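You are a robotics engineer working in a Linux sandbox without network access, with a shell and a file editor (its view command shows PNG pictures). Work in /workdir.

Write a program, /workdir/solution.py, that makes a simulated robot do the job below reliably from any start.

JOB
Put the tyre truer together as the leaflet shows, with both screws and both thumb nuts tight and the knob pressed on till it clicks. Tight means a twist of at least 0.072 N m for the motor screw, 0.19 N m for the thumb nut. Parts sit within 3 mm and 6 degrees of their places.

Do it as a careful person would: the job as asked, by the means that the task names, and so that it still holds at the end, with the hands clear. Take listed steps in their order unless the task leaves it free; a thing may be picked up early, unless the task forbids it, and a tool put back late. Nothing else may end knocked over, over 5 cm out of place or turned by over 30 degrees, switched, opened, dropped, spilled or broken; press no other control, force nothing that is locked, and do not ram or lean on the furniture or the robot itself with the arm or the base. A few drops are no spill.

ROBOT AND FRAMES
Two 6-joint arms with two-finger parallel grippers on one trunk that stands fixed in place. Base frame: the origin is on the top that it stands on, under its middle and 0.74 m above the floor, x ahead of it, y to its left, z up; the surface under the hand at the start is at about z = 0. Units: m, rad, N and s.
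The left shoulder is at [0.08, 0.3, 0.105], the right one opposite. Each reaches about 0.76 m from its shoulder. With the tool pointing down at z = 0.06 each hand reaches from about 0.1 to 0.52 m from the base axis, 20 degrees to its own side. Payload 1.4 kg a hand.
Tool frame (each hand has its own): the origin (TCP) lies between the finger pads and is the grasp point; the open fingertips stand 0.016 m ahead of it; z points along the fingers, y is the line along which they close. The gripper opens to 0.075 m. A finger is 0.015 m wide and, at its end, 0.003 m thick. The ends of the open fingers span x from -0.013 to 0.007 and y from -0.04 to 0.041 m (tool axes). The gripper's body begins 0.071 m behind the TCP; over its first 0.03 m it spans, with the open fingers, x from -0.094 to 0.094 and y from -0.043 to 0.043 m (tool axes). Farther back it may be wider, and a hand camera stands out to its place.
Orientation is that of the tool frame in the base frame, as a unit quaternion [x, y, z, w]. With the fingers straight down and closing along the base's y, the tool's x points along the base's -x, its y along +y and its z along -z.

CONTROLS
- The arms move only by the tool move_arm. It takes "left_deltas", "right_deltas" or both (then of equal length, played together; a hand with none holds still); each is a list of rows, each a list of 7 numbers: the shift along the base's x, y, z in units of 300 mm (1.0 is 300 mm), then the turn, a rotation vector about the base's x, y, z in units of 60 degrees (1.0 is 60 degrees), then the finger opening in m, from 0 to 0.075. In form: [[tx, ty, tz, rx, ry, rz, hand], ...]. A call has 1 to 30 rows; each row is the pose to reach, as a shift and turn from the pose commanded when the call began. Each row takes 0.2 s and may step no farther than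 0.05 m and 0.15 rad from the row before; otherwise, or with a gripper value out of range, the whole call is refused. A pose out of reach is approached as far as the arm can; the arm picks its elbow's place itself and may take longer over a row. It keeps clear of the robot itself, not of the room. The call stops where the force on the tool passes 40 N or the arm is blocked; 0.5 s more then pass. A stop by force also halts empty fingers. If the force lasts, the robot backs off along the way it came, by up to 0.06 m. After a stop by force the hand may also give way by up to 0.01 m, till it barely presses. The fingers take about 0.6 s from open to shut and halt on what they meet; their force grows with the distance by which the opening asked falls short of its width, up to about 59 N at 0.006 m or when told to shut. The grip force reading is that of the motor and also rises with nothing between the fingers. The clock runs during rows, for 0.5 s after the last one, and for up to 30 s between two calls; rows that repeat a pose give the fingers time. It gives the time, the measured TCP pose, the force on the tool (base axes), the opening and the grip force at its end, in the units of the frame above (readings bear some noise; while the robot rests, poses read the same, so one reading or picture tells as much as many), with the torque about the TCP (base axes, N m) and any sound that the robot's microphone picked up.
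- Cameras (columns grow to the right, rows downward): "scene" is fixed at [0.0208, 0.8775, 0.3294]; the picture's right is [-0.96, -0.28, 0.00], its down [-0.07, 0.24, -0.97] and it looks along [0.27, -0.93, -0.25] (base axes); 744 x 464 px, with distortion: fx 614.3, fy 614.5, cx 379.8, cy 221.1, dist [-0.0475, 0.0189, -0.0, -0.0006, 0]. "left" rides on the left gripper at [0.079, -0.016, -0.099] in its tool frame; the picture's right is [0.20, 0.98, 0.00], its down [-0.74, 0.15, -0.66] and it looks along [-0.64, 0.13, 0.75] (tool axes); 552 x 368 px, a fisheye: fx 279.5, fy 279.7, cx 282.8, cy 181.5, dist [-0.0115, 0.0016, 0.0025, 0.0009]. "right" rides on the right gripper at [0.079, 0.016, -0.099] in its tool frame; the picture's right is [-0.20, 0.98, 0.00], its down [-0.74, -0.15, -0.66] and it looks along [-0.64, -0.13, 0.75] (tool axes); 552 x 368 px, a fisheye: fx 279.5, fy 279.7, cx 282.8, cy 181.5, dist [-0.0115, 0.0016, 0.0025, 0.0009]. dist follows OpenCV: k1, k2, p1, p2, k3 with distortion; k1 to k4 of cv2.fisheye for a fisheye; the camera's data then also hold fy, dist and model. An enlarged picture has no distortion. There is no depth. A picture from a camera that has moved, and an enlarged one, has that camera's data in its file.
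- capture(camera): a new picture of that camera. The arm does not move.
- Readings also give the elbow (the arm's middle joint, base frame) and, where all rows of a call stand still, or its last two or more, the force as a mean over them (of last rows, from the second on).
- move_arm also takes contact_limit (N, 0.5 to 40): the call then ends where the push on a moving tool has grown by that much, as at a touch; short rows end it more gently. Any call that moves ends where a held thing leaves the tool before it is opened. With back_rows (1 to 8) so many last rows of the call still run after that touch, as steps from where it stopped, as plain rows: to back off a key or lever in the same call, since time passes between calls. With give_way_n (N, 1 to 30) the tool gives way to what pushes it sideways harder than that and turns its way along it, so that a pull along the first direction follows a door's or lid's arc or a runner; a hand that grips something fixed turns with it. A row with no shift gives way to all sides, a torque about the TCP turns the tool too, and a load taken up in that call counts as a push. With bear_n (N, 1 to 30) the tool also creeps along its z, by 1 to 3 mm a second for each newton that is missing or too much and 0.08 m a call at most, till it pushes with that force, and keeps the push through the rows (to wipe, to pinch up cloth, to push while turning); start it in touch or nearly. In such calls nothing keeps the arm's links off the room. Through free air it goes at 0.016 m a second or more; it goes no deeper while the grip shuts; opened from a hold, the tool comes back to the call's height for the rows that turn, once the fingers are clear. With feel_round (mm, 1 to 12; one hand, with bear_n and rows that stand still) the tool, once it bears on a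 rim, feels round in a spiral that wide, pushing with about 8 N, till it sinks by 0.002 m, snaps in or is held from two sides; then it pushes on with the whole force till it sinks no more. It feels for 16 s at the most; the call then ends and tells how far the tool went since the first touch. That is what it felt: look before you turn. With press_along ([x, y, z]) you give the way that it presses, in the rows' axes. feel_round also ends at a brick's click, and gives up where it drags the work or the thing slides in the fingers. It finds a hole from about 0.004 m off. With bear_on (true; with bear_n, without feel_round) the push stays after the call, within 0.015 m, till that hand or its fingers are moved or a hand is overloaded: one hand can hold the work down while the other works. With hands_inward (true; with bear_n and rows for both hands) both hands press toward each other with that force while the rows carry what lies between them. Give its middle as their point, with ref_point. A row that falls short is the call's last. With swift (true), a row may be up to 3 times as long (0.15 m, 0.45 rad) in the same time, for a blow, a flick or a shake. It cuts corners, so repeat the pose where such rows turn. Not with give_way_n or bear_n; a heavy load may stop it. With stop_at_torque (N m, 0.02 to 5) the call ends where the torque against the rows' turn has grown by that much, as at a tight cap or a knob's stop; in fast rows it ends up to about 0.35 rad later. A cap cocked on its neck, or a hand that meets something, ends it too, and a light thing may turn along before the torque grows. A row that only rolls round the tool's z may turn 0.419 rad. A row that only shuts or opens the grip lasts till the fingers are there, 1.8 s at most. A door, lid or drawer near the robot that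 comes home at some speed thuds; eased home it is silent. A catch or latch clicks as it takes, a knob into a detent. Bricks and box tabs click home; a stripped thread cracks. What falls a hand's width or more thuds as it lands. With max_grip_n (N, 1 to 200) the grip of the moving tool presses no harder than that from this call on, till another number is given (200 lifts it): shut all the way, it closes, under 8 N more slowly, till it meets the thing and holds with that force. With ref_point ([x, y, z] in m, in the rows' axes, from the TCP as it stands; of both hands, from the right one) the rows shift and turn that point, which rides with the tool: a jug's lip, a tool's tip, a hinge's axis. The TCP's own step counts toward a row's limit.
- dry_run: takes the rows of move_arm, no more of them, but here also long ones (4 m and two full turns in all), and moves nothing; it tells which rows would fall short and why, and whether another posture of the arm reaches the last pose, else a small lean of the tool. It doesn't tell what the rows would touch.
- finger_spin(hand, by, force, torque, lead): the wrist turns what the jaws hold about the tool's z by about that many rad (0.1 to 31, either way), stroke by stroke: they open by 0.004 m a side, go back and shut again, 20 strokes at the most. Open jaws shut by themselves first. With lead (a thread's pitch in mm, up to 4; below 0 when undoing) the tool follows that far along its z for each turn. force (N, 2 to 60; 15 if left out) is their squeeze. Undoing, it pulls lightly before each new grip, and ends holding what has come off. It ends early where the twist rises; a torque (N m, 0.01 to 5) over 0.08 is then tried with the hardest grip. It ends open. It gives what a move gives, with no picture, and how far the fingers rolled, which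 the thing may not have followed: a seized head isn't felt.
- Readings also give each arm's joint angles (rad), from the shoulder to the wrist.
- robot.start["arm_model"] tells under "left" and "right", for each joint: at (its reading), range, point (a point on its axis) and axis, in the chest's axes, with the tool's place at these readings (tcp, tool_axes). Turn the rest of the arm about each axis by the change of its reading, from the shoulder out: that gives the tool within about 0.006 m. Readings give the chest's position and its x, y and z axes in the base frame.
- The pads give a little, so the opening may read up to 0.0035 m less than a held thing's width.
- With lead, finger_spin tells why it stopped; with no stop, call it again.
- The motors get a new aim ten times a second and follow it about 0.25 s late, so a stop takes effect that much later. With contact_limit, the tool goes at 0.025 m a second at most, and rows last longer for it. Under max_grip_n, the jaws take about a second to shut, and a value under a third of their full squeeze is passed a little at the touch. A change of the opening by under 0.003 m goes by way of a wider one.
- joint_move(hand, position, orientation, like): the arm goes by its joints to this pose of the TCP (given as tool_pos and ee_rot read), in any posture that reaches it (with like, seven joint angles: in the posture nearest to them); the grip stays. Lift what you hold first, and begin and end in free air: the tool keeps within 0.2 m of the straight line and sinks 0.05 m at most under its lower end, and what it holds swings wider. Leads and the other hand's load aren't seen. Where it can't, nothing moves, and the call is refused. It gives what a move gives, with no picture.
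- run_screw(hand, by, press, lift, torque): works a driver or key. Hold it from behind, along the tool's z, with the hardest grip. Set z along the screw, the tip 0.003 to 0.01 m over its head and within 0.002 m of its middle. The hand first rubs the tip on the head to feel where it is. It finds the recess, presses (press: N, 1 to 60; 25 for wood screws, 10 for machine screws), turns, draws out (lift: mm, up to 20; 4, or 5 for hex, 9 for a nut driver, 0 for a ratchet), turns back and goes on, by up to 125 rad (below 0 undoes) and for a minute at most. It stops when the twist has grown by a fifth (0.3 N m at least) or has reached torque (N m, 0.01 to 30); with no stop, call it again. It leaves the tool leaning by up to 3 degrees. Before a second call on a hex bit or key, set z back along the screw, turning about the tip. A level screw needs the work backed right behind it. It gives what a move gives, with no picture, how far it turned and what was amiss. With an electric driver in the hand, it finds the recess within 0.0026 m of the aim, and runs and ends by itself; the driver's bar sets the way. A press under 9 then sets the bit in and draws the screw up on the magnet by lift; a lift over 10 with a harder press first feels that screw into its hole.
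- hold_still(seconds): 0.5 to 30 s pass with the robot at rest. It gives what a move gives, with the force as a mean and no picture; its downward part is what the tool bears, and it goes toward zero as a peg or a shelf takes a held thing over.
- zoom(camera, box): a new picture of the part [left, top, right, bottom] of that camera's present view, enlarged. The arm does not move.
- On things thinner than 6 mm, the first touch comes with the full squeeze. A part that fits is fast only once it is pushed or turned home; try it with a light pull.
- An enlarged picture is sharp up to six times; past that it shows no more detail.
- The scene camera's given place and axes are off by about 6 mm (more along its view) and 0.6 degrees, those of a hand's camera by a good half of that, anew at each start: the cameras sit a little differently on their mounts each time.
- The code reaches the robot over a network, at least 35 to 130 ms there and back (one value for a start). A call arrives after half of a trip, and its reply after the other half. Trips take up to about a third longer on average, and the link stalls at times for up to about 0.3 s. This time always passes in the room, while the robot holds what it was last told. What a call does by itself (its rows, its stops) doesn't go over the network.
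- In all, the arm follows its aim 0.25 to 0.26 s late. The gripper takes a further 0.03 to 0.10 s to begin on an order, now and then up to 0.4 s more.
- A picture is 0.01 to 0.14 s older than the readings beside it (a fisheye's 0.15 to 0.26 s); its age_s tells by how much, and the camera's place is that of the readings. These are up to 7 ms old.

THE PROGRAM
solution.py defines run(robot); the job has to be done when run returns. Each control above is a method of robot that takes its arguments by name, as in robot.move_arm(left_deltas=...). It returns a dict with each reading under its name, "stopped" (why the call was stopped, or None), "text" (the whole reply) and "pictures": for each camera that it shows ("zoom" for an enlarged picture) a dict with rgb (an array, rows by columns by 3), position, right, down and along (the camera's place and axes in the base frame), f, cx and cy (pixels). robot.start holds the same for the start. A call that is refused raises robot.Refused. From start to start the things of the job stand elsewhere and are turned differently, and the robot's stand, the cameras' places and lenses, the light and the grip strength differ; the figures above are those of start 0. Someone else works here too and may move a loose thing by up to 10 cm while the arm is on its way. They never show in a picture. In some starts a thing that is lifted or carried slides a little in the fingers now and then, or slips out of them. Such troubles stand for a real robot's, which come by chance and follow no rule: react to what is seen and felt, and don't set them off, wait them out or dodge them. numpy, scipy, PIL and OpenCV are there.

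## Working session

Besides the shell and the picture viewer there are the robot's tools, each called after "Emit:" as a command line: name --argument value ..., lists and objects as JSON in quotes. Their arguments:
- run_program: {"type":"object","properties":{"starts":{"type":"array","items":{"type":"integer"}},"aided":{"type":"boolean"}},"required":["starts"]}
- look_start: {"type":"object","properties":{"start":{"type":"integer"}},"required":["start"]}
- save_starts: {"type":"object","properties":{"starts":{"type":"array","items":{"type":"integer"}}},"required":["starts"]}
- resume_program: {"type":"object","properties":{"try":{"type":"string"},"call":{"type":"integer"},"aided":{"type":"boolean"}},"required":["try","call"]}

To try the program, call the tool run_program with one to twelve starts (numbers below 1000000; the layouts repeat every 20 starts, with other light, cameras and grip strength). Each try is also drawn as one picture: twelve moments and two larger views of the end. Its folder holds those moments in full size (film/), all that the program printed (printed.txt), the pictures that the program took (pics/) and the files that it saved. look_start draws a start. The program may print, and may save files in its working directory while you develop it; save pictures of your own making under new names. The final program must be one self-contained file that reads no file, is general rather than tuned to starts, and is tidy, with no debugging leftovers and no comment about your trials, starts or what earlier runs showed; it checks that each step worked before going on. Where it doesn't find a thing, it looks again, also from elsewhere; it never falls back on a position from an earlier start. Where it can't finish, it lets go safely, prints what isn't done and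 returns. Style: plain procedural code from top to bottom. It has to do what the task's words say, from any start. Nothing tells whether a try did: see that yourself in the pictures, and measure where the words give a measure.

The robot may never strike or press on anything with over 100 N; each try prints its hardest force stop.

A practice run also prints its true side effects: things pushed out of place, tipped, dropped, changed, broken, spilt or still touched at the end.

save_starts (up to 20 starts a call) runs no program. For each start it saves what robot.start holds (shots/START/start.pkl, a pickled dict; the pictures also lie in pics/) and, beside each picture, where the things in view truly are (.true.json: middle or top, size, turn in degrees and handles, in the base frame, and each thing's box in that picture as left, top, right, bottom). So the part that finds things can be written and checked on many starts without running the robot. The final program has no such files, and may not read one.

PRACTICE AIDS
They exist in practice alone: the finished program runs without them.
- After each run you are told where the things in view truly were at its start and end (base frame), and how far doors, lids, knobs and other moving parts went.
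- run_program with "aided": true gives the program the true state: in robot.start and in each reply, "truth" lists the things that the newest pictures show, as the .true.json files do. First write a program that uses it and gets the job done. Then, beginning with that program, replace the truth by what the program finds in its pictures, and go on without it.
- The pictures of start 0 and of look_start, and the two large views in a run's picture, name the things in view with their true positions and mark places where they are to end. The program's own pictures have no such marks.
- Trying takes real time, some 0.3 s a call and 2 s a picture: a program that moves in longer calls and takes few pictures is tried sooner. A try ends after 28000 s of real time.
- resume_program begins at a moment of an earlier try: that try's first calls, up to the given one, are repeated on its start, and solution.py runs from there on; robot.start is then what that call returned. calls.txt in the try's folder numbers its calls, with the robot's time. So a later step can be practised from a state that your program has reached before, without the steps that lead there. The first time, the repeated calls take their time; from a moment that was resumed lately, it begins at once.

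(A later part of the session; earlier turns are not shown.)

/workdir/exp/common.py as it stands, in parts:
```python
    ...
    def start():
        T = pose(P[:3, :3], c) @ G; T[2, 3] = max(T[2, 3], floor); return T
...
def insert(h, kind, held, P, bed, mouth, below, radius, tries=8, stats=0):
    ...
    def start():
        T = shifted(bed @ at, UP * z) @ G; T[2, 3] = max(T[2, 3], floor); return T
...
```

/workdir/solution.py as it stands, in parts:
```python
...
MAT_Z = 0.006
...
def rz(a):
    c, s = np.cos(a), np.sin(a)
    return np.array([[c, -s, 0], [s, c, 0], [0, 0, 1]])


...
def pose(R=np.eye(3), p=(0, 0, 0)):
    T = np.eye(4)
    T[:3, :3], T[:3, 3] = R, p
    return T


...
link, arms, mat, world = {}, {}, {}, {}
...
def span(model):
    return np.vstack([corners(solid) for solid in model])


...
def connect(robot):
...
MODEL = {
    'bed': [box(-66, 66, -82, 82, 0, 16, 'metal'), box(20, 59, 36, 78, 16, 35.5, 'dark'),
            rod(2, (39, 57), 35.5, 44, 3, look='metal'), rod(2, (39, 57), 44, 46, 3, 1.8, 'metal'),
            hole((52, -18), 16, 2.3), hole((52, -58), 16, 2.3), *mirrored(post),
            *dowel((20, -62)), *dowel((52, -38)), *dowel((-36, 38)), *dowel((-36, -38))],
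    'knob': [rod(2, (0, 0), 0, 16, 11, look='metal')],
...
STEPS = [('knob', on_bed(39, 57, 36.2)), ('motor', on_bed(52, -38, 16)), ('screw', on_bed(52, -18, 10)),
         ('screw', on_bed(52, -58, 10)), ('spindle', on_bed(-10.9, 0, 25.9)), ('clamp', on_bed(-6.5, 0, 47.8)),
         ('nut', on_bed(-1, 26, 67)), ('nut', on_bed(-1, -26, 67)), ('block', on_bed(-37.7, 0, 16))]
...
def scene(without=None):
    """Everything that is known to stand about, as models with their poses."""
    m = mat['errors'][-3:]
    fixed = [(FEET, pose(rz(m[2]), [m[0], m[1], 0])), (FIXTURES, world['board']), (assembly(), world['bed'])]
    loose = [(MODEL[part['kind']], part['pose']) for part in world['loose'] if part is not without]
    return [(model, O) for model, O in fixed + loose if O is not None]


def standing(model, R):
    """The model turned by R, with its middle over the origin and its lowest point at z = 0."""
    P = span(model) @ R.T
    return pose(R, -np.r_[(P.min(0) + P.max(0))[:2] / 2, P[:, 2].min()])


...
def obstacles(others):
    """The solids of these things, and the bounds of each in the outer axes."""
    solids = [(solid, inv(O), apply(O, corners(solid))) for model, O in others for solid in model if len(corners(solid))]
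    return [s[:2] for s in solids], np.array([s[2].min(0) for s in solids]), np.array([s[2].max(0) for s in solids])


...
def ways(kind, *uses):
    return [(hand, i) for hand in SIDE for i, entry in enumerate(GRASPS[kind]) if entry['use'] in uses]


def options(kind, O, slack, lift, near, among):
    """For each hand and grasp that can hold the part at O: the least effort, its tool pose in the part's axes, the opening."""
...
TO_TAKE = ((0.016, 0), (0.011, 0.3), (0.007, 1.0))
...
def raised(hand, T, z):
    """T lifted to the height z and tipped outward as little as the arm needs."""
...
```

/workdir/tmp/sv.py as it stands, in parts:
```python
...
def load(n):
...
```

```bash
cd /workdir && grep -n "^def spare" -A32 solution.py; grep -n "^def glide" -B45 -A45 solution.py; grep -n "^def angles_for" -A25 solution.py; ls runs/057_start154; sed -n 555,617p runs/057_start154/calls.txt | tr '\n' ';'; cat tmp/mont2.py; ls runs/057_start154/pics | tail -n 330 | grep png | tr '\n' ' '
```

```text
564:def spare(hand, T):
565-    """How far the joint nearest to its limit is from it at the pose T, as it reads and as it truly stands."""
566-    read = angles_for(hand, T)
567-    if read is None:
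568-        return -1.0
569-    bent = fk(hand, read + arm_errors(hand)[0])
570-    true = ik(hand, shifted(bent, 0.7 * (fk(hand, read) - bent)[:3, 3]))
571-    return -1.0 if true is None else min(np.minimum(a - JOINT_LOW, JOINT_HIGH - a).min() for a in (read, true))
572-
573-
574-def read_angles(hand):
575-    a = ik(hand, read_pose(hand))
576-    if a is None:
577-        q, s = reading(hand, 'joint angles'), SIDE[hand]
578-        a = np.array([-s * q[0], q[1], q[3] - np.pi / 2, q[4] - np.pi / 2, s * (q[5] - np.pi / 2), s * q[6]])
579-    return a
580-
581-
582-def tool_pose(hand):
583-    """Best estimate of the tool's true pose; near the last fix, that fix decides."""
584-    a, arm = read_angles(hand), arms[hand]
585-    near = np.exp(-(norm(a - arm['fixed_at']) / 0.4) ** 2)
586-    return nudge(true_pose(hand, a)[0], near * arm['trim'])
587-
588-
589-CELLS = [GRID * np.array([i, j, 0, 0, 0, 0]) for i in (0, -1, 1) for j in (0, -1, 1)]
590-
591-
592-def solve_errors():
593-    """Fit the arms' errors to all fixes."""
594-    A = np.diag(np.r_[ARM_SPREAD, ARM_SPREAD, MAT_SPREAD] ** -2)
595-    g = -A @ mat['errors']
596-    for taken in mat['fixes']:
667-    """How far the open fingertips are, in the hand's own picture, from where its mount puts them."""
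668-    mount = arms[hand]['mount']
669-    tip = apply(inv(mount), [0, 0, 0.008])
670-    pic = dict(zoom(hand, tip[:2] / tip[2], 0.42), T=mount, fingers=[])
671-    model = [line(*[(x, s * (y + OPEN / MM / 2), z) for x, y, z in ends]) for s in (-1, 1) for ends in TIP_LINES]
672-    steps = np.arange(-10.5, 10.6, 0.75) * MM
673-    tries = [pose(p=mount[:3, :3] @ [x, y, z]) for x in steps for y in steps for z in steps[::2]]
674-    O = search_edges([pic], model, tries)
675-    O, _ = fit_edges([pic], model, O, [0.005] * 3 + [0] * 3, (0.8, 0.6, 0.4, 0.3), gap=0.5 * MM)
676-    return O[:3, 3]
677-
678-
679-def play(hand, aims, jaws=None, **options):
680-    """Run through commanded poses, one a row; False if that was cut short."""
681-    arm = arms[hand]
682-    arm.update(jaws=arm['jaws'] if jaws is None else float(np.clip(jaws, 0, OPEN)), parked=False)
683-    for first in range(0, len(aims), 30):
684-        part = aims[first:first + 30]
685-        rows = [[*map(float, offset(T, arm['aim']) / np.repeat([0.3, np.pi / 3], 3)), arm['jaws']] for T in part]
686-        reply = link['robot'].move_arm(**{hand + '_deltas': rows}, **options)
687-        link.update(reply=reply, heard=link['heard'] + str(reply.get('heard') or ''))
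688-        arm['aim'] = part[-1]
689-        if reply['stopped'] or any('out of reach' in key for key in reply):
690-            arm['aim'] = read_pose(hand)
691-            return False
692-    return True
693-
694-
695-def between(A, B, step=0.045, angle=0.14):
696-    """Poses after A, up to B, along a straight line."""
697-    d = offset(B, A)
698-    n = int(max(norm(d[:3]) / step, norm(d[3:]) / angle)) + 1
699-    return [nudge(A, d * i / n) for i in range(1, n + 1)]
700-
701-
702-def within_reach(hand, T):
703-    """A commanded pose, tipped outward if the wrist or the elbow could not take it as it is."""
704-    for lean in np.arange(0, 0.3, 0.01):
705-        tipped = swung(T, T[:3, 3], -lean * sideways(hand, T))
706-        a = ik(hand, tipped)
707-        if a is not None and a[2] > JOINT_LOW[2] - 0.05 and a[3] < JOINT_HIGH[3]:
708-            return tipped
709-    return T
710-
711-
712:def glide(hand, stops, jaws=None, step=0.045, **options):
713-    """Run in straight lines through commanded poses."""
714-    stops = [arms[hand]['aim'], *[within_reach(hand, T) for T in stops]]
715-    return play(hand, [T for A, B in zip(stops, stops[1:]) for T in between(A, B, step)], jaws, **options)
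716-
717-
718-def command(hand, T):
719-    """The command that stands for a true pose, with the lead that the arm has been found to need here."""
720-    a = angles_for(hand, T)
721-    if a is None:
722-        raise Trouble('a pose is out of reach')
723-    return nudge(fk(hand, a), arms[hand]['lead'])
724-
725-
726-def set_jaws(hand, jaws, rows=3, **options):
727-    play(hand, [arms[hand]['aim']] * rows, jaws, **options)
728-
729-
730-# ---------------------------------------------------------------- the kit (mm; each part stands on z = 0)
731-
732-def mirrored(make):
733-    return [solid for s in (-1, 1) for solid in make(s)]
734-
735-
736-def dowel(at):
737-    return [rod(2, at, 16, 25, 2.5, look='metal'), rod(2, at, 25, 27, 2.5, 1.3, 'metal')]
738-
739-
740-def post(s):
741-    y = sorted((21 * s, 31 * s))
742-    return [box(-18.8, 6, *y, 16, 39.7, 'red'), box(-18.8, -13.3, *y, 39.7, 46, 'red'), box(-8.5, 6, *y, 39.7, 46, 'red'),
743-            rod(2, (-1, 26 * s), 46, 73.2, 2.5, look='metal'), rod(2, (-1, 26 * s), 73.2, 74, 2.5, 2.15, 'metal')]
744-
745-
746-def wheel(s):
747-    return [rod(0, (0, 15.8), *sorted((31.5 * s, 36 * s)), 4.3, look='metal'),
748-            rod(0, (0, 15.8), *sorted((36 * s, 47 * s)), 11.3, look='dark')]
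749-
750-
751-MODEL = {
752-    'bed': [box(-66, 66, -82, 82, 0, 16, 'metal'), box(20, 59, 36, 78, 16, 35.5, 'dark'),
753-            rod(2, (39, 57), 35.5, 44, 3, look='metal'), rod(2, (39, 57), 44, 46, 3, 1.8, 'metal'),
754-            hole((52, -18), 16, 2.3), hole((52, -58), 16, 2.3), *mirrored(post),
755-            *dowel((20, -62)), *dowel((52, -38)), *dowel((-36, 38)), *dowel((-36, -38))],
756-    'knob': [rod(2, (0, 0), 0, 16, 11, look='metal')],
757-    'motor': [box(-32, 32, -41.3, 8, 0, 4.5, 'red'), *[hole(at, 4.5, 2.7) for at in ((-20, 0), (0, 0), (20, 0), (24, -32))],
557:def angles_for(hand, T):
558-    """Read joint angles at which the tool truly has the pose T, or None."""
559-    bias, sag, foot, tool = arm_errors(hand)
560-    a = ik(hand, inv(foot) @ T @ inv(tool))
561-    return None if a is None else a - bias - np.r_[0, sag * gravity_load(hand, a - bias), 0]
562-
563-
564-def spare(hand, T):
565-    """How far the joint nearest to its limit is from it at the pose T, as it reads and as it truly stands."""
566-    read = angles_for(hand, T)
567-    if read is None:
568-        return -1.0
569-    bent = fk(hand, read + arm_errors(hand)[0])
570-    true = ik(hand, shifted(bent, 0.7 * (fk(hand, read) - bent)[:3, 3]))
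571-    return -1.0 if true is None else min(np.minimum(a - JOINT_LOW, JOINT_HIGH - a).min() for a in (read, true))
572-
573-
574-def read_angles(hand):
575-    a = ik(hand, read_pose(hand))
576-    if a is None:
577-        q, s = reading(hand, 'joint angles'), SIDE[hand]
578-        a = np.array([-s * q[0], q[1], q[3] - np.pi / 2, q[4] - np.pi / 2, s * (q[5] - np.pi / 2), s * q[6]])
579-    return a
580-
581-
582-def tool_pose(hand):
calls.txt
film
film.png
pics
printed.txt
solution.py
555 1048.4 s zoom;556 1050.1 s move_arm;557 1050.2 s zoom;558 1056.9 s move_arm;559 1058.9 s move_arm;560 1059.0 s zoom;561 1060.9 s move_arm;562 1061.0 s zoom;563 1063.1 s move_arm;564 1063.2 s zoom;565 1065.3 s move_arm;566 1065.4 s zoom;567 1068.3 s move_arm;568 1068.5 s zoom;569 1071.0 s move_arm;570 1071.1 s zoom;571 1074.4 s move_arm;572 1078.0 s move_arm;573 1078.2 s zoom;574 1080.1 s move_arm;575 1080.2 s zoom;576 1083.2 s move_arm;577 1083.3 s zoom;578 1084.5 s move_arm;579 1084.7 s zoom;580 1086.3 s move_arm;581 1086.4 s zoom;582 1093.2 s move_arm;583 1095.6 s move_arm;584 1095.7 s zoom;585 1097.7 s move_arm;586 1097.8 s zoom;587 1099.7 s move_arm;588 1099.8 s zoom;589 1102.2 s move_arm;590 1102.2 s zoom;591 1105.2 s move_arm;592 1105.2 s zoom;593 1107.8 s move_arm;594 1107.8 s zoom;595 1110.8 s move_arm;596 1129.4 s move_arm;597 1134.6 s move_arm;598 1136.0 s move_arm;599 1139.9 s move_arm;600 1142.5 s move_arm;601 1142.6 s zoom;602 1144.5 s move_arm;603 1144.6 s zoom;604 1147.5 s move_arm;605 1147.7 s zoom;606 1149.2 s move_arm;607 1149.3 s zoom;608 1151.2 s move_arm;609 1151.2 s zoom;610 1158.0 s move_arm;611 1160.0 s move_arm;612 1160.1 s zoom;613 1162.0 s move_arm;614 1162.1 s zoom;615 1164.2 s move_arm;616 1164.3 s zoom;617 1166.4 s move_arm;import sys,cv2,numpy as np,glob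,os
run=sys.argv[1]; ids=eval(sys.argv[2]); n=int(sys.argv[3]) if len(sys.argv)>3 else 4; sz=1500//n
ims=[]
for i in ids:
    p=f'/workdir/runs/{run}/pics/{i:03d}_zoom.png'
    if not os.path.exists(p): continue
    im=cv2.resize(cv2.imread(p),(sz,sz),interpolation=cv2.INTER_AREA); cv2.putText(im,str(i),(5,25),0,0.8,(0,255,255),2); ims.append(im)
while len(ims)%n: ims.append(ims[0]*0)
cv2.imwrite('/workdir/tmp/a.png',np.vstack([np.hstack(ims[i:i+n]) for i in range(0,len(ims),n)]))
407_zoom.png 409_zoom.png 411_zoom.png 413_zoom.png 414_zoom.png 419_zoom.png 420_zoom.png 422_zoom.png 428_zoom.png 429_zoom.png 434_zoom.png 435_zoom.png 441_zoom.png 442_zoom.png 447_zoom.png 448_zoom.png 453_zoom.png 454_zoom.png 460_zoom.png 461_zoom.png 466_zoom.png 467_zoom.png 473_zoom.png 474_zoom.png 479_zoom.png 480_zoom.png 486_zoom.png 487_zoom.png 491_zoom.png 492_zoom.png 494_zoom.png 501_zoom.png 502_zoom.png 504_zoom.png 506_zoom.png 507_zoom.png 509_zoom.png 510_zoom.png 513_zoom.png 514_zoom.png 516_zoom.png 518_zoom.png 520_zoom.png 521_zoom.png 522_zoom.png 524_zoom.png 525_zoom.png 527_zoom.png 528_zoom.png 530_zoom.png 531_zoom.png 537_zoom.png 538_zoom.png 541_zoom.png 542_zoom.png 546_zoom.png 548_zoom.png 550_zoom.png 552_zoom.png 555_zoom.png 558_zoom.png 560_zoom.png 562_zoom.png 564_zoom.png 566_zoom.png 568_zoom.png 571_zoom.png 573_zoom.png 575_zoom.png 577_zoom.png 579_zoom.png 582_zoom.png 584_zoom.png 586_zoom.png 589_zoom.png 591_zoom.png 593_zoom.png 600_zoom.png 602_zoom.png 604_zoom.png 606_zoom.png 608_zoom.png 612_zoom.png 614_zoom.png 616_zoom.png 618_zoom.png 620_zoom.png 622_zoom.png 625_zoom.png 627_zoom.png 629_zoom.png 631_zoom.png 633_zoom.png 636_zoom.png 638_zoom.png 640_zoom.png 642_zoom.png 644_zoom.png 646_zoom.png 654_zoom.png 656_zoom.png 658_zoom.png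 660_zoom.png 662_zoom.png 665_zoom.png 667_zoom.png 669_zoom.png 671_zoom.png 673_zoom.png 675_zoom.png 678_zoom.png 680_zoom.png 682_zoom.png 684_zoom.png 686_zoom.png 690_zoom.png 692_zoom.png 694_zoom.png 696_zoom.png 698_zoom.png 700_zoom.png 706_zoom.png 708_zoom.png 710_zoom.png 712_zoom.png 714_zoom.png 718_zoom.png 720_zoom.png 722_zoom.png 724_zoom.png 726_zoom.png 728_zoom.png 731_zoom.png 733_zoom.png 735_zoom.png 737_zoom.png 739_zoom.png 742_zoom.png 744_zoom.png 746_zoom.png 748_zoom.png 750_zoom.png 752_zoom.png 756_zoom.png 758_zoom.png 760_zoom.png 762_zoom.png 764_zoom.png 767_zoom.png 769_zoom.png 771_zoom.png 773_zoom.png 775_zoom.png 777_zoom.png 780_zoom.png 782_zoom.png 784_zoom.png 786_zoom.png 788_zoom.png 791_zoom.png 793_zoom.png 795_zoom.png 797_zoom.png 799_zoom.png 801_zoom.png 
```

View /workdir/runs/057_start161/film.png

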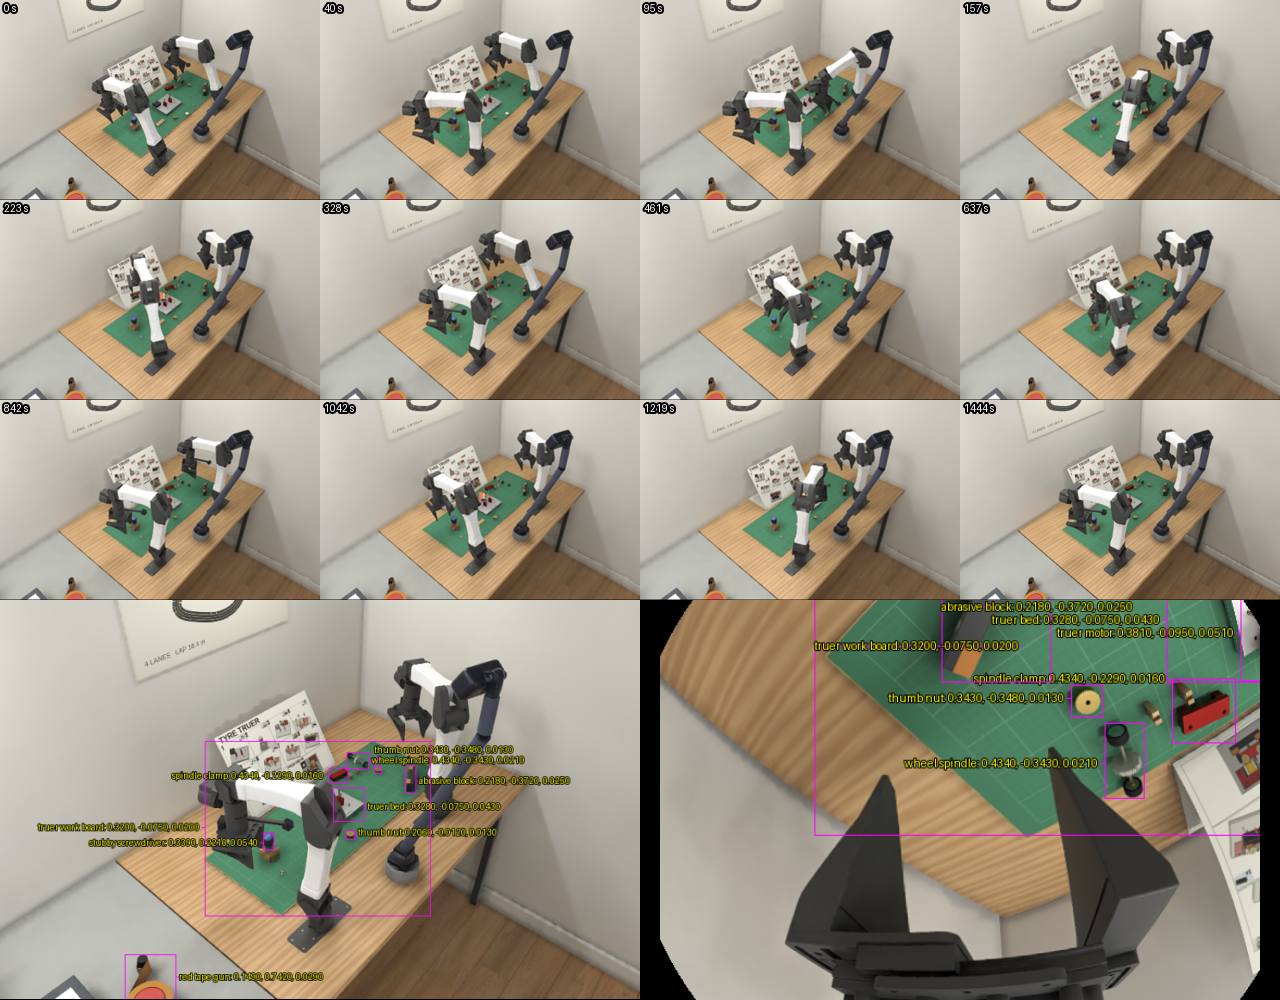

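```bash
cd /workdir; nproc; grep -n "^def connect" -A22 solution.py; grep -n "^def fit(" -A48 solution.py; grep -n "^STEPS" -A8 solution.py; grep -n "^def scene" -B3 -A22 solution.py; grep -n "^def obstacles" -A10 solution.py; grep -n "^JOINT_LOW\|^JOINT_HIGH\|^world\|^arms" -A2 solution.py; ls -t tmp/*.py | head -5; cat $(ls -t tmp/*.py | grep -v final | head -1) | head -40
```

```text
2
507:def connect(robot):
508-    link.update(robot=robot, reply=robot.start, heard='')
509-    world.update(board=None, bed=None, fitted=[], loose=[], placed=None, released=None, failed=[], choice=None)
510-    mat.update(origin=None, errors=np.zeros(2 * len(ARM_SPREAD) + 3), fixes=[],
511-               doubt=np.diag(np.r_[ARM_SPREAD, ARM_SPREAD, MAT_SPREAD] ** 2))
512-    for hand in SIDE:
513-        pic = robot.start['pictures'][hand]
514-        u, _, v = np.linalg.svd(np.array([pic['right'], pic['down'], pic['along']]).T)
515-        arms[hand] = dict(aim=read_pose(hand), jaws=OPEN, lens=(pic['f'], pic['cx'], pic['cy']), trim=np.zeros(6),
516-                          mount=inv(read_pose(hand)) @ pose(u @ v, pic['position']), fixed_at=np.zeros(6),
517-                          lead=np.zeros(6), side=1, load=None, parked=False)
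518-
519-
520-def reading(hand, name):
521-    return np.array(link['reply'][hand + '_' + name])
522-
523-
524-def read_pose(hand):
525-    return pose(Rotation.from_quat(reading(hand, 'ee_rot')).as_matrix(), reading(hand, 'tool_pos'))
526-
527-
528-def gravity_load(hand, a):
529-    """Torques that the arm's weight puts on the four joints that sag."""
1865:def fit(kind, at):
1866-    """One of the leaflet's steps, or what is left to do of it."""
1867-    for _ in range(12):
1868-        part = world['placed'] or next((part for part in world['loose'] if part['kind'] == kind), None)
1869-        if part is None or missing(kind):
1870-            raise Trouble(f'a {kind} was not found')
1871-        if not world['placed']:
1872-            carry(part, at)
1873-        elif tighten(part, at) if kind in STROKE else is_seated(part, at):
1874-            world.update(placed=None, released=None, loose=[other for other in world['loose'] if other is not part])
1875-            world['fitted'].append((kind, at))
1876-            return
1877-        else:
1878-            world['placed'] = None
1879-    raise Trouble(f'the {kind} could not be seated')
1880-
1881-
1882-def put_aside(hand):
1883-    """Set the held part down where there is room for it: upright if that can be done, else as it hangs in the fingers."""
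1884-    load = arms[hand]['load']
1885-    kind, near = load['part']['kind'], surroundings(hand)
1886-    for R, lift in [*[(R, 0) for R in rests(kind)], (FLIP @ load['held'][:3, :3], 0.004)]:
1887-        places = [shifted(S, UP * lift) for spot in resting_places(kind, R, ALL_ROUND[::2], near) for S in spot]
1888-        costs = [effort(hand, S @ inv(load['held']), load['width'] + 0.011, 0.025, near) for S in places]
1889-        if min(costs, default=np.inf) < np.inf:
1890-            return set_down(hand, places[np.argmin(costs)])
1891-    raise Trouble(f'there is no room to put the {kind} down')
1892-
1893-
1894-def free_hands():
1895-    """Put down what the hands hold, and take them out of the way."""
1896-    for hand, arm in arms.items():
1897-        if arm['load']:
1898-            put_aside(hand)
1899-        elif not arm['parked']:
1900-            set_jaws(hand, max(arm['jaws'], reading(hand, 'finger_gap') + 0.006))
1901-    for hand in SIDE:
1902-        park(hand)
1903-
1904-
1905-def start_afresh(at):
1906-    """Find everything anew. A part that was let go at its seat and shows nowhere else gets a second look there."""
1907-    free_hands()
1908-    pics, released = [pic for hand in SIDE for pic in tour(hand, VIEWS, 0.17)], world['released']
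1909-    world.update(bed=None, released=None, loose=[world['placed']] if world['placed'] else [])
1910-    if not spot_things(pics, SURE, True):
1911-        if released and missing(released['kind']):
1912-            world['placed'] = released
1913-            world['loose'].append(released)
799:STEPS = [('knob', on_bed(39, 57, 36.2)), ('motor', on_bed(52, -38, 16)), ('screw', on_bed(52, -18, 10)),
800-         ('screw', on_bed(52, -58, 10)), ('spindle', on_bed(-10.9, 0, 25.9)), ('clamp', on_bed(-6.5, 0, 47.8)),
801-         ('nut', on_bed(-1, 26, 67)), ('nut', on_bed(-1, -26, 67)), ('block', on_bed(-37.7, 0, 16))]
802-
803-
804-# ---------------------------------------------------------------- finding the parts
805-
806-# Log of red over green, of blue over green and of brightness, each against the mat's; then their spreads.
807-LOOKS = {'mat': (0.02, 0.01, -0.05, 0.09, 0.05, 0.45), 'wood': (0.69, -0.05, 0.05, 0.055, 0.05, 0.4),
873-    return assembly() if kind == 'bed' else MODEL[kind]
874-
875-
876:def scene(without=None):
877-    """Everything that is known to stand about, as models with their poses."""
878-    m = mat['errors'][-3:]
879-    fixed = [(FEET, pose(rz(m[2]), [m[0], m[1], 0])), (FIXTURES, world['board']), (assembly(), world['bed'])]
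880-    loose = [(MODEL[part['kind']], part['pose']) for part in world['loose'] if part is not without]
881-    return [(model, O) for model, O in fixed + loose if O is not None]
882-
883-
884-def standing(model, R):
885-    """The model turned by R, with its middle over the origin and its lowest point at z = 0."""
886-    P = span(model) @ R.T
887-    return pose(R, -np.r_[(P.min(0) + P.max(0))[:2] / 2, P[:, 2].min()])
888-
889-
890-def template(model, rest):
891-    """Spots on the top of a resting model and round it, the look of each, and their spacing."""
892-    P = apply(rest, span(model))
893-    cell = np.sqrt(np.prod(np.ptp(P[:, :2], axis=0)) / 110)
894-    half = (P[:, :2].max(0) / cell).astype(int) + 4
895-    spots = (np.stack(np.indices(2 * half + 1), -1) - half).reshape(-1, 2) * cell
896-    eye = np.array([0, 0, 3.0])
897-    D = np.c_[spots, np.zeros(len(spots))] - eye
898-    depth = np.array([entry(s, apply(inv(rest), eye), D @ rest[:3, :3], -0.3 * MM) for s in model])
993:def obstacles(others):
994-    """The solids of these things, and the bounds of each in the outer axes."""
995-    solids = [(solid, inv(O), apply(O, corners(solid))) for model, O in others for solid in model if len(corners(solid))]
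996-    return [s[:2] for s in solids], np.array([s[2].min(0) for s in solids]), np.array([s[2].max(0) for s in solids])
997-
998-
999-def room(P, near, most=0.02):
1000-    """The least distance from the points to the obstacles, where that is under most."""
1001-    solids, low, high = near
1002-    apart = np.maximum(low - P.max(0), P.min(0) - high).max(1)
1003-    for i in np.argsort(apart):
17:JOINT_LOW = np.array([-2.5, -1.53, -1.15, -3.107, -1.53, -2.059])
18:JOINT_HIGH = np.array([2.5, 2.05, 1.479, -0.035, 1.53, 2.059])
19-FLIP = np.diag([-1.0, 1.0, -1.0])
20-UP = np.array([0.0, 0.0, 1.0])
tmp/final_057.py
tmp/cov6.py
tmp/e54.py
tmp/m153.py
tmp/final_053.py
from pl import *
N=int(sys.argv[2]); out=[]
for n in eval(sys.argv[1]):
    rng=np.random.default_rng(n+100); setup(n); t0=time.time(); line=f'{n:2d}'; kind,at=STEPS[1]
    world['loose']=[p for p in world['loose'] if p['kind']!='knob']; world['fitted']=list(STEPS[:1])
    mine=[p for p in world['loose'] if p['kind']==kind]
    if not mine: continue
    part=mine[0];seat=world['bed']@at;home=part['pose']; near=obstacles(scene(part)); k=0
    while k<N:
        d=rng.uniform(0.0,0.1)*rz(rng.uniform(0,7))[:,0]; R=rz(rng.uniform(0,2*np.pi))@FALLEN[kind][0]
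        O=grounded(MODEL[kind],shifted(standing(MODEL[kind],R),(home[:3,3]+d)*[1,1,0])); P=apply(O,shell(MODEL[kind]))
        if room(P,near)<0.001 or P[:,0].max()>world['board'][0,3]+0.16 or (off_board(P).max()>0 and off_board(P).min()<0): continue
        k+=1; part['pose']=O; res=''
        for j in range(6):
            r=plan(part,seat)
            if not r: res+='X';break
            h,i,take,put,S=r; res+=f'{h[0]}{i}'
            if S is None:break
            part['pose']=S
        out.append(res); line+=' '+res
        if 'X' in res: line+=f'({O[0,3]:.3f},{O[1,3]:.3f},{np.degrees(heading(O)):.0f} {room(P,near,0.2)*1e3:.0f})'
    print(line,f'{time.time()-t0:.0f}s',flush=True)
print(sum('X' in o for o in out),'of',len(out))
```

```bash
cd /workdir && cat > tmp/q154.py <<'E'
import sys; sys.path.insert(0,'/workdir')
import pickle, glob, numpy as np
import solution as L
from solution import *
class R: pass
r=R(); r.start=pickle.load(open(sorted(glob.glob('/workdir/shots/*/start.pkl'))[0],'rb'))
connect(r)
world['board']=pose(p=[0.32,0.025,MAT_Z]); world['bed']=pose(p=[0.327,0.025,MAT_Z])
at=[a for k,a in STEPS if k=='clamp'][0]
for yaw in (4,184):
    O=pose(rz(np.radians(yaw+90)),[0.185,-0.302,MAT_Z])@standing(MODEL['clamp'],np.eye(3))
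    part=dict(kind='clamp',pose=O); world['loose']=[part]
    near=obstacles(scene(part))
    t=options('clamp',O,TO_TAKE,0.025,near,ways('clamp','fit'))
    for k,v in sorted(t.items(), key=lambda kv: kv[1][0]):
        T=O@v[1]
        try: raised(k[0],T,0.18); ok=True
        except Trouble: ok=False
        print(k,round(v[0],2),T[:3,3].round(3),T[:3,2].round(2),ok)
    break
print(span(MODEL['clamp']).min(0),span(MODEL['clamp']).max(0), MODEL['clamp'])
E
timeout 100 python tmp/q154.py
```

```text
('right', 0) 0.0 [ 0.185 -0.302  0.034] [ 0.  0. -1.] True
('right', 7) 0.0 [ 0.185 -0.302  0.034] [ 0.  0. -1.] True
('right', 2) 0.05 [ 0.185 -0.3    0.034] [ 0.01 -0.15 -0.99] True
('right', 8) 0.05 [ 0.185 -0.3    0.034] [ 0.01 -0.15 -0.99] True
('right', 1) 0.05 [ 0.185 -0.304  0.034] [-0.01  0.15 -0.99] True
('right', 9) 0.05 [ 0.185 -0.304  0.034] [-0.01  0.15 -0.99] True
('right', 4) 0.18 [ 0.185 -0.298  0.033] [ 0.02 -0.29 -0.96] False
('right', 10) 0.18 [ 0.185 -0.298  0.033] [ 0.02 -0.29 -0.96] True
('right', 3) 0.18 [ 0.185 -0.306  0.033] [-0.02  0.29 -0.96] True
('right', 11) 0.18 [ 0.185 -0.306  0.033] [-0.02  0.29 -0.96] False
('right', 28) 0.2 [ 0.184 -0.29   0.034] [ 0.  0. -1.] True
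('right', 35) 0.2 [ 0.184 -0.29   0.034] [ 0.  0. -1.] True
('right', 14) 0.2 [ 0.186 -0.314  0.034] [ 0.  0. -1.] True
('right', 21) 0.2 [ 0.186 -0.314  0.034] [ 0.  0. -1.] True
('right', 29) 0.25 [ 0.184 -0.292  0.034] [-0.01  0.15 -0.99] True
('right', 37) 0.25 [ 0.184 -0.292  0.034] [-0.01  0.15 -0.99] True
('right', 30) 0.25 [ 0.184 -0.288  0.034] [ 0.01 -0.15 -0.99] True
('right', 36) 0.25 [ 0.184 -0.288  0.034] [ 0.01 -0.15 -0.99] True
('right', 16) 0.25 [ 0.186 -0.312  0.034] [ 0.01 -0.15 -0.99] True
('right', 22) 0.25 [ 0.186 -0.312  0.034] [ 0.01 -0.15 -0.99] True
('right', 15) 0.25 [ 0.186 -0.316  0.034] [-0.01  0.15 -0.99] True
('right', 23) 0.25 [ 0.186 -0.316  0.034] [-0.01  0.15 -0.99] True
('right', 31) 0.38 [ 0.184 -0.294  0.033] [-0.02  0.29 -0.96] True
('right', 39) 0.38 [ 0.184 -0.294  0.033] [-0.02  0.29 -0.96] False
('right', 32) 0.38 [ 0.184 -0.286  0.033] [ 0.02 -0.29 -0.96] False
('right', 38) 0.38 [ 0.184 -0.286  0.033] [ 0.02 -0.29 -0.96] True
('right', 18) 0.38 [ 0.186 -0.31   0.033] [ 0.02 -0.29 -0.96] False
('right', 24) 0.38 [ 0.186 -0.31   0.033] [ 0.02 -0.29 -0.96] True
('right', 17) 0.38 [ 0.186 -0.318  0.033] [-0.02  0.29 -0.96] True
('right', 25) 0.38 [ 0.186 -0.318  0.033] [-0.02  0.29 -0.96] True
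('right', 12) 0.41 [ 0.185 -0.297  0.033] [ 0.03 -0.43 -0.9 ] False
('right', 26) 0.61 [ 0.185 -0.309  0.033] [ 0.03 -0.43 -0.9 ] False
('right', 33) 0.63 [ 0.185 -0.295  0.033] [-0.03  0.43 -0.9 ] False
('right', 40) 0.67 [ 0.184 -0.285  0.033] [ 0.03 -0.43 -0.9 ] False
('right', 5) 0.79 [ 0.185 -0.307  0.033] [-0.03  0.43 -0.9 ] False
('right', 27) 1.17 [ 0.185 -0.307  0.032] [ 0.04 -0.56 -0.83] False
('left', 41) 3.47 [ 0.184 -0.283  0.032] [ 0.04 -0.56 -0.83] True
[-0.035  -0.0125  0.    ] [0.035  0.0125 0.0187] [{'kind': 'box', 'lo': array([-0.035 , -0.0125,  0.0121]), 'hi': array([0.035 , 0.0125, 0.0187]), 'look': 'red'}, {'kind': 'box', 'lo': array([-0.032, -0.012,  0.   ]), 'hi': array([-0.02  ,  0.012 ,  0.0121]), 'look': 'red'}, {'kind': 'box', 'lo': array([ 0.02 , -0.012,  0.   ]), 'hi': array([0.032 , 0.012 , 0.0121]), 'look': 'red'}, {'kind': 'hole', 'c': array([-0.026 ,  0.0055,  0.0187]), 'r': 0.0028, 'facing': 1, 'look': ''}, {'kind': 'hole', 'c': array([0.026 , 0.0055, 0.0187]), 'r': 0.0028, 'facing': 1, 'look': ''}]
```

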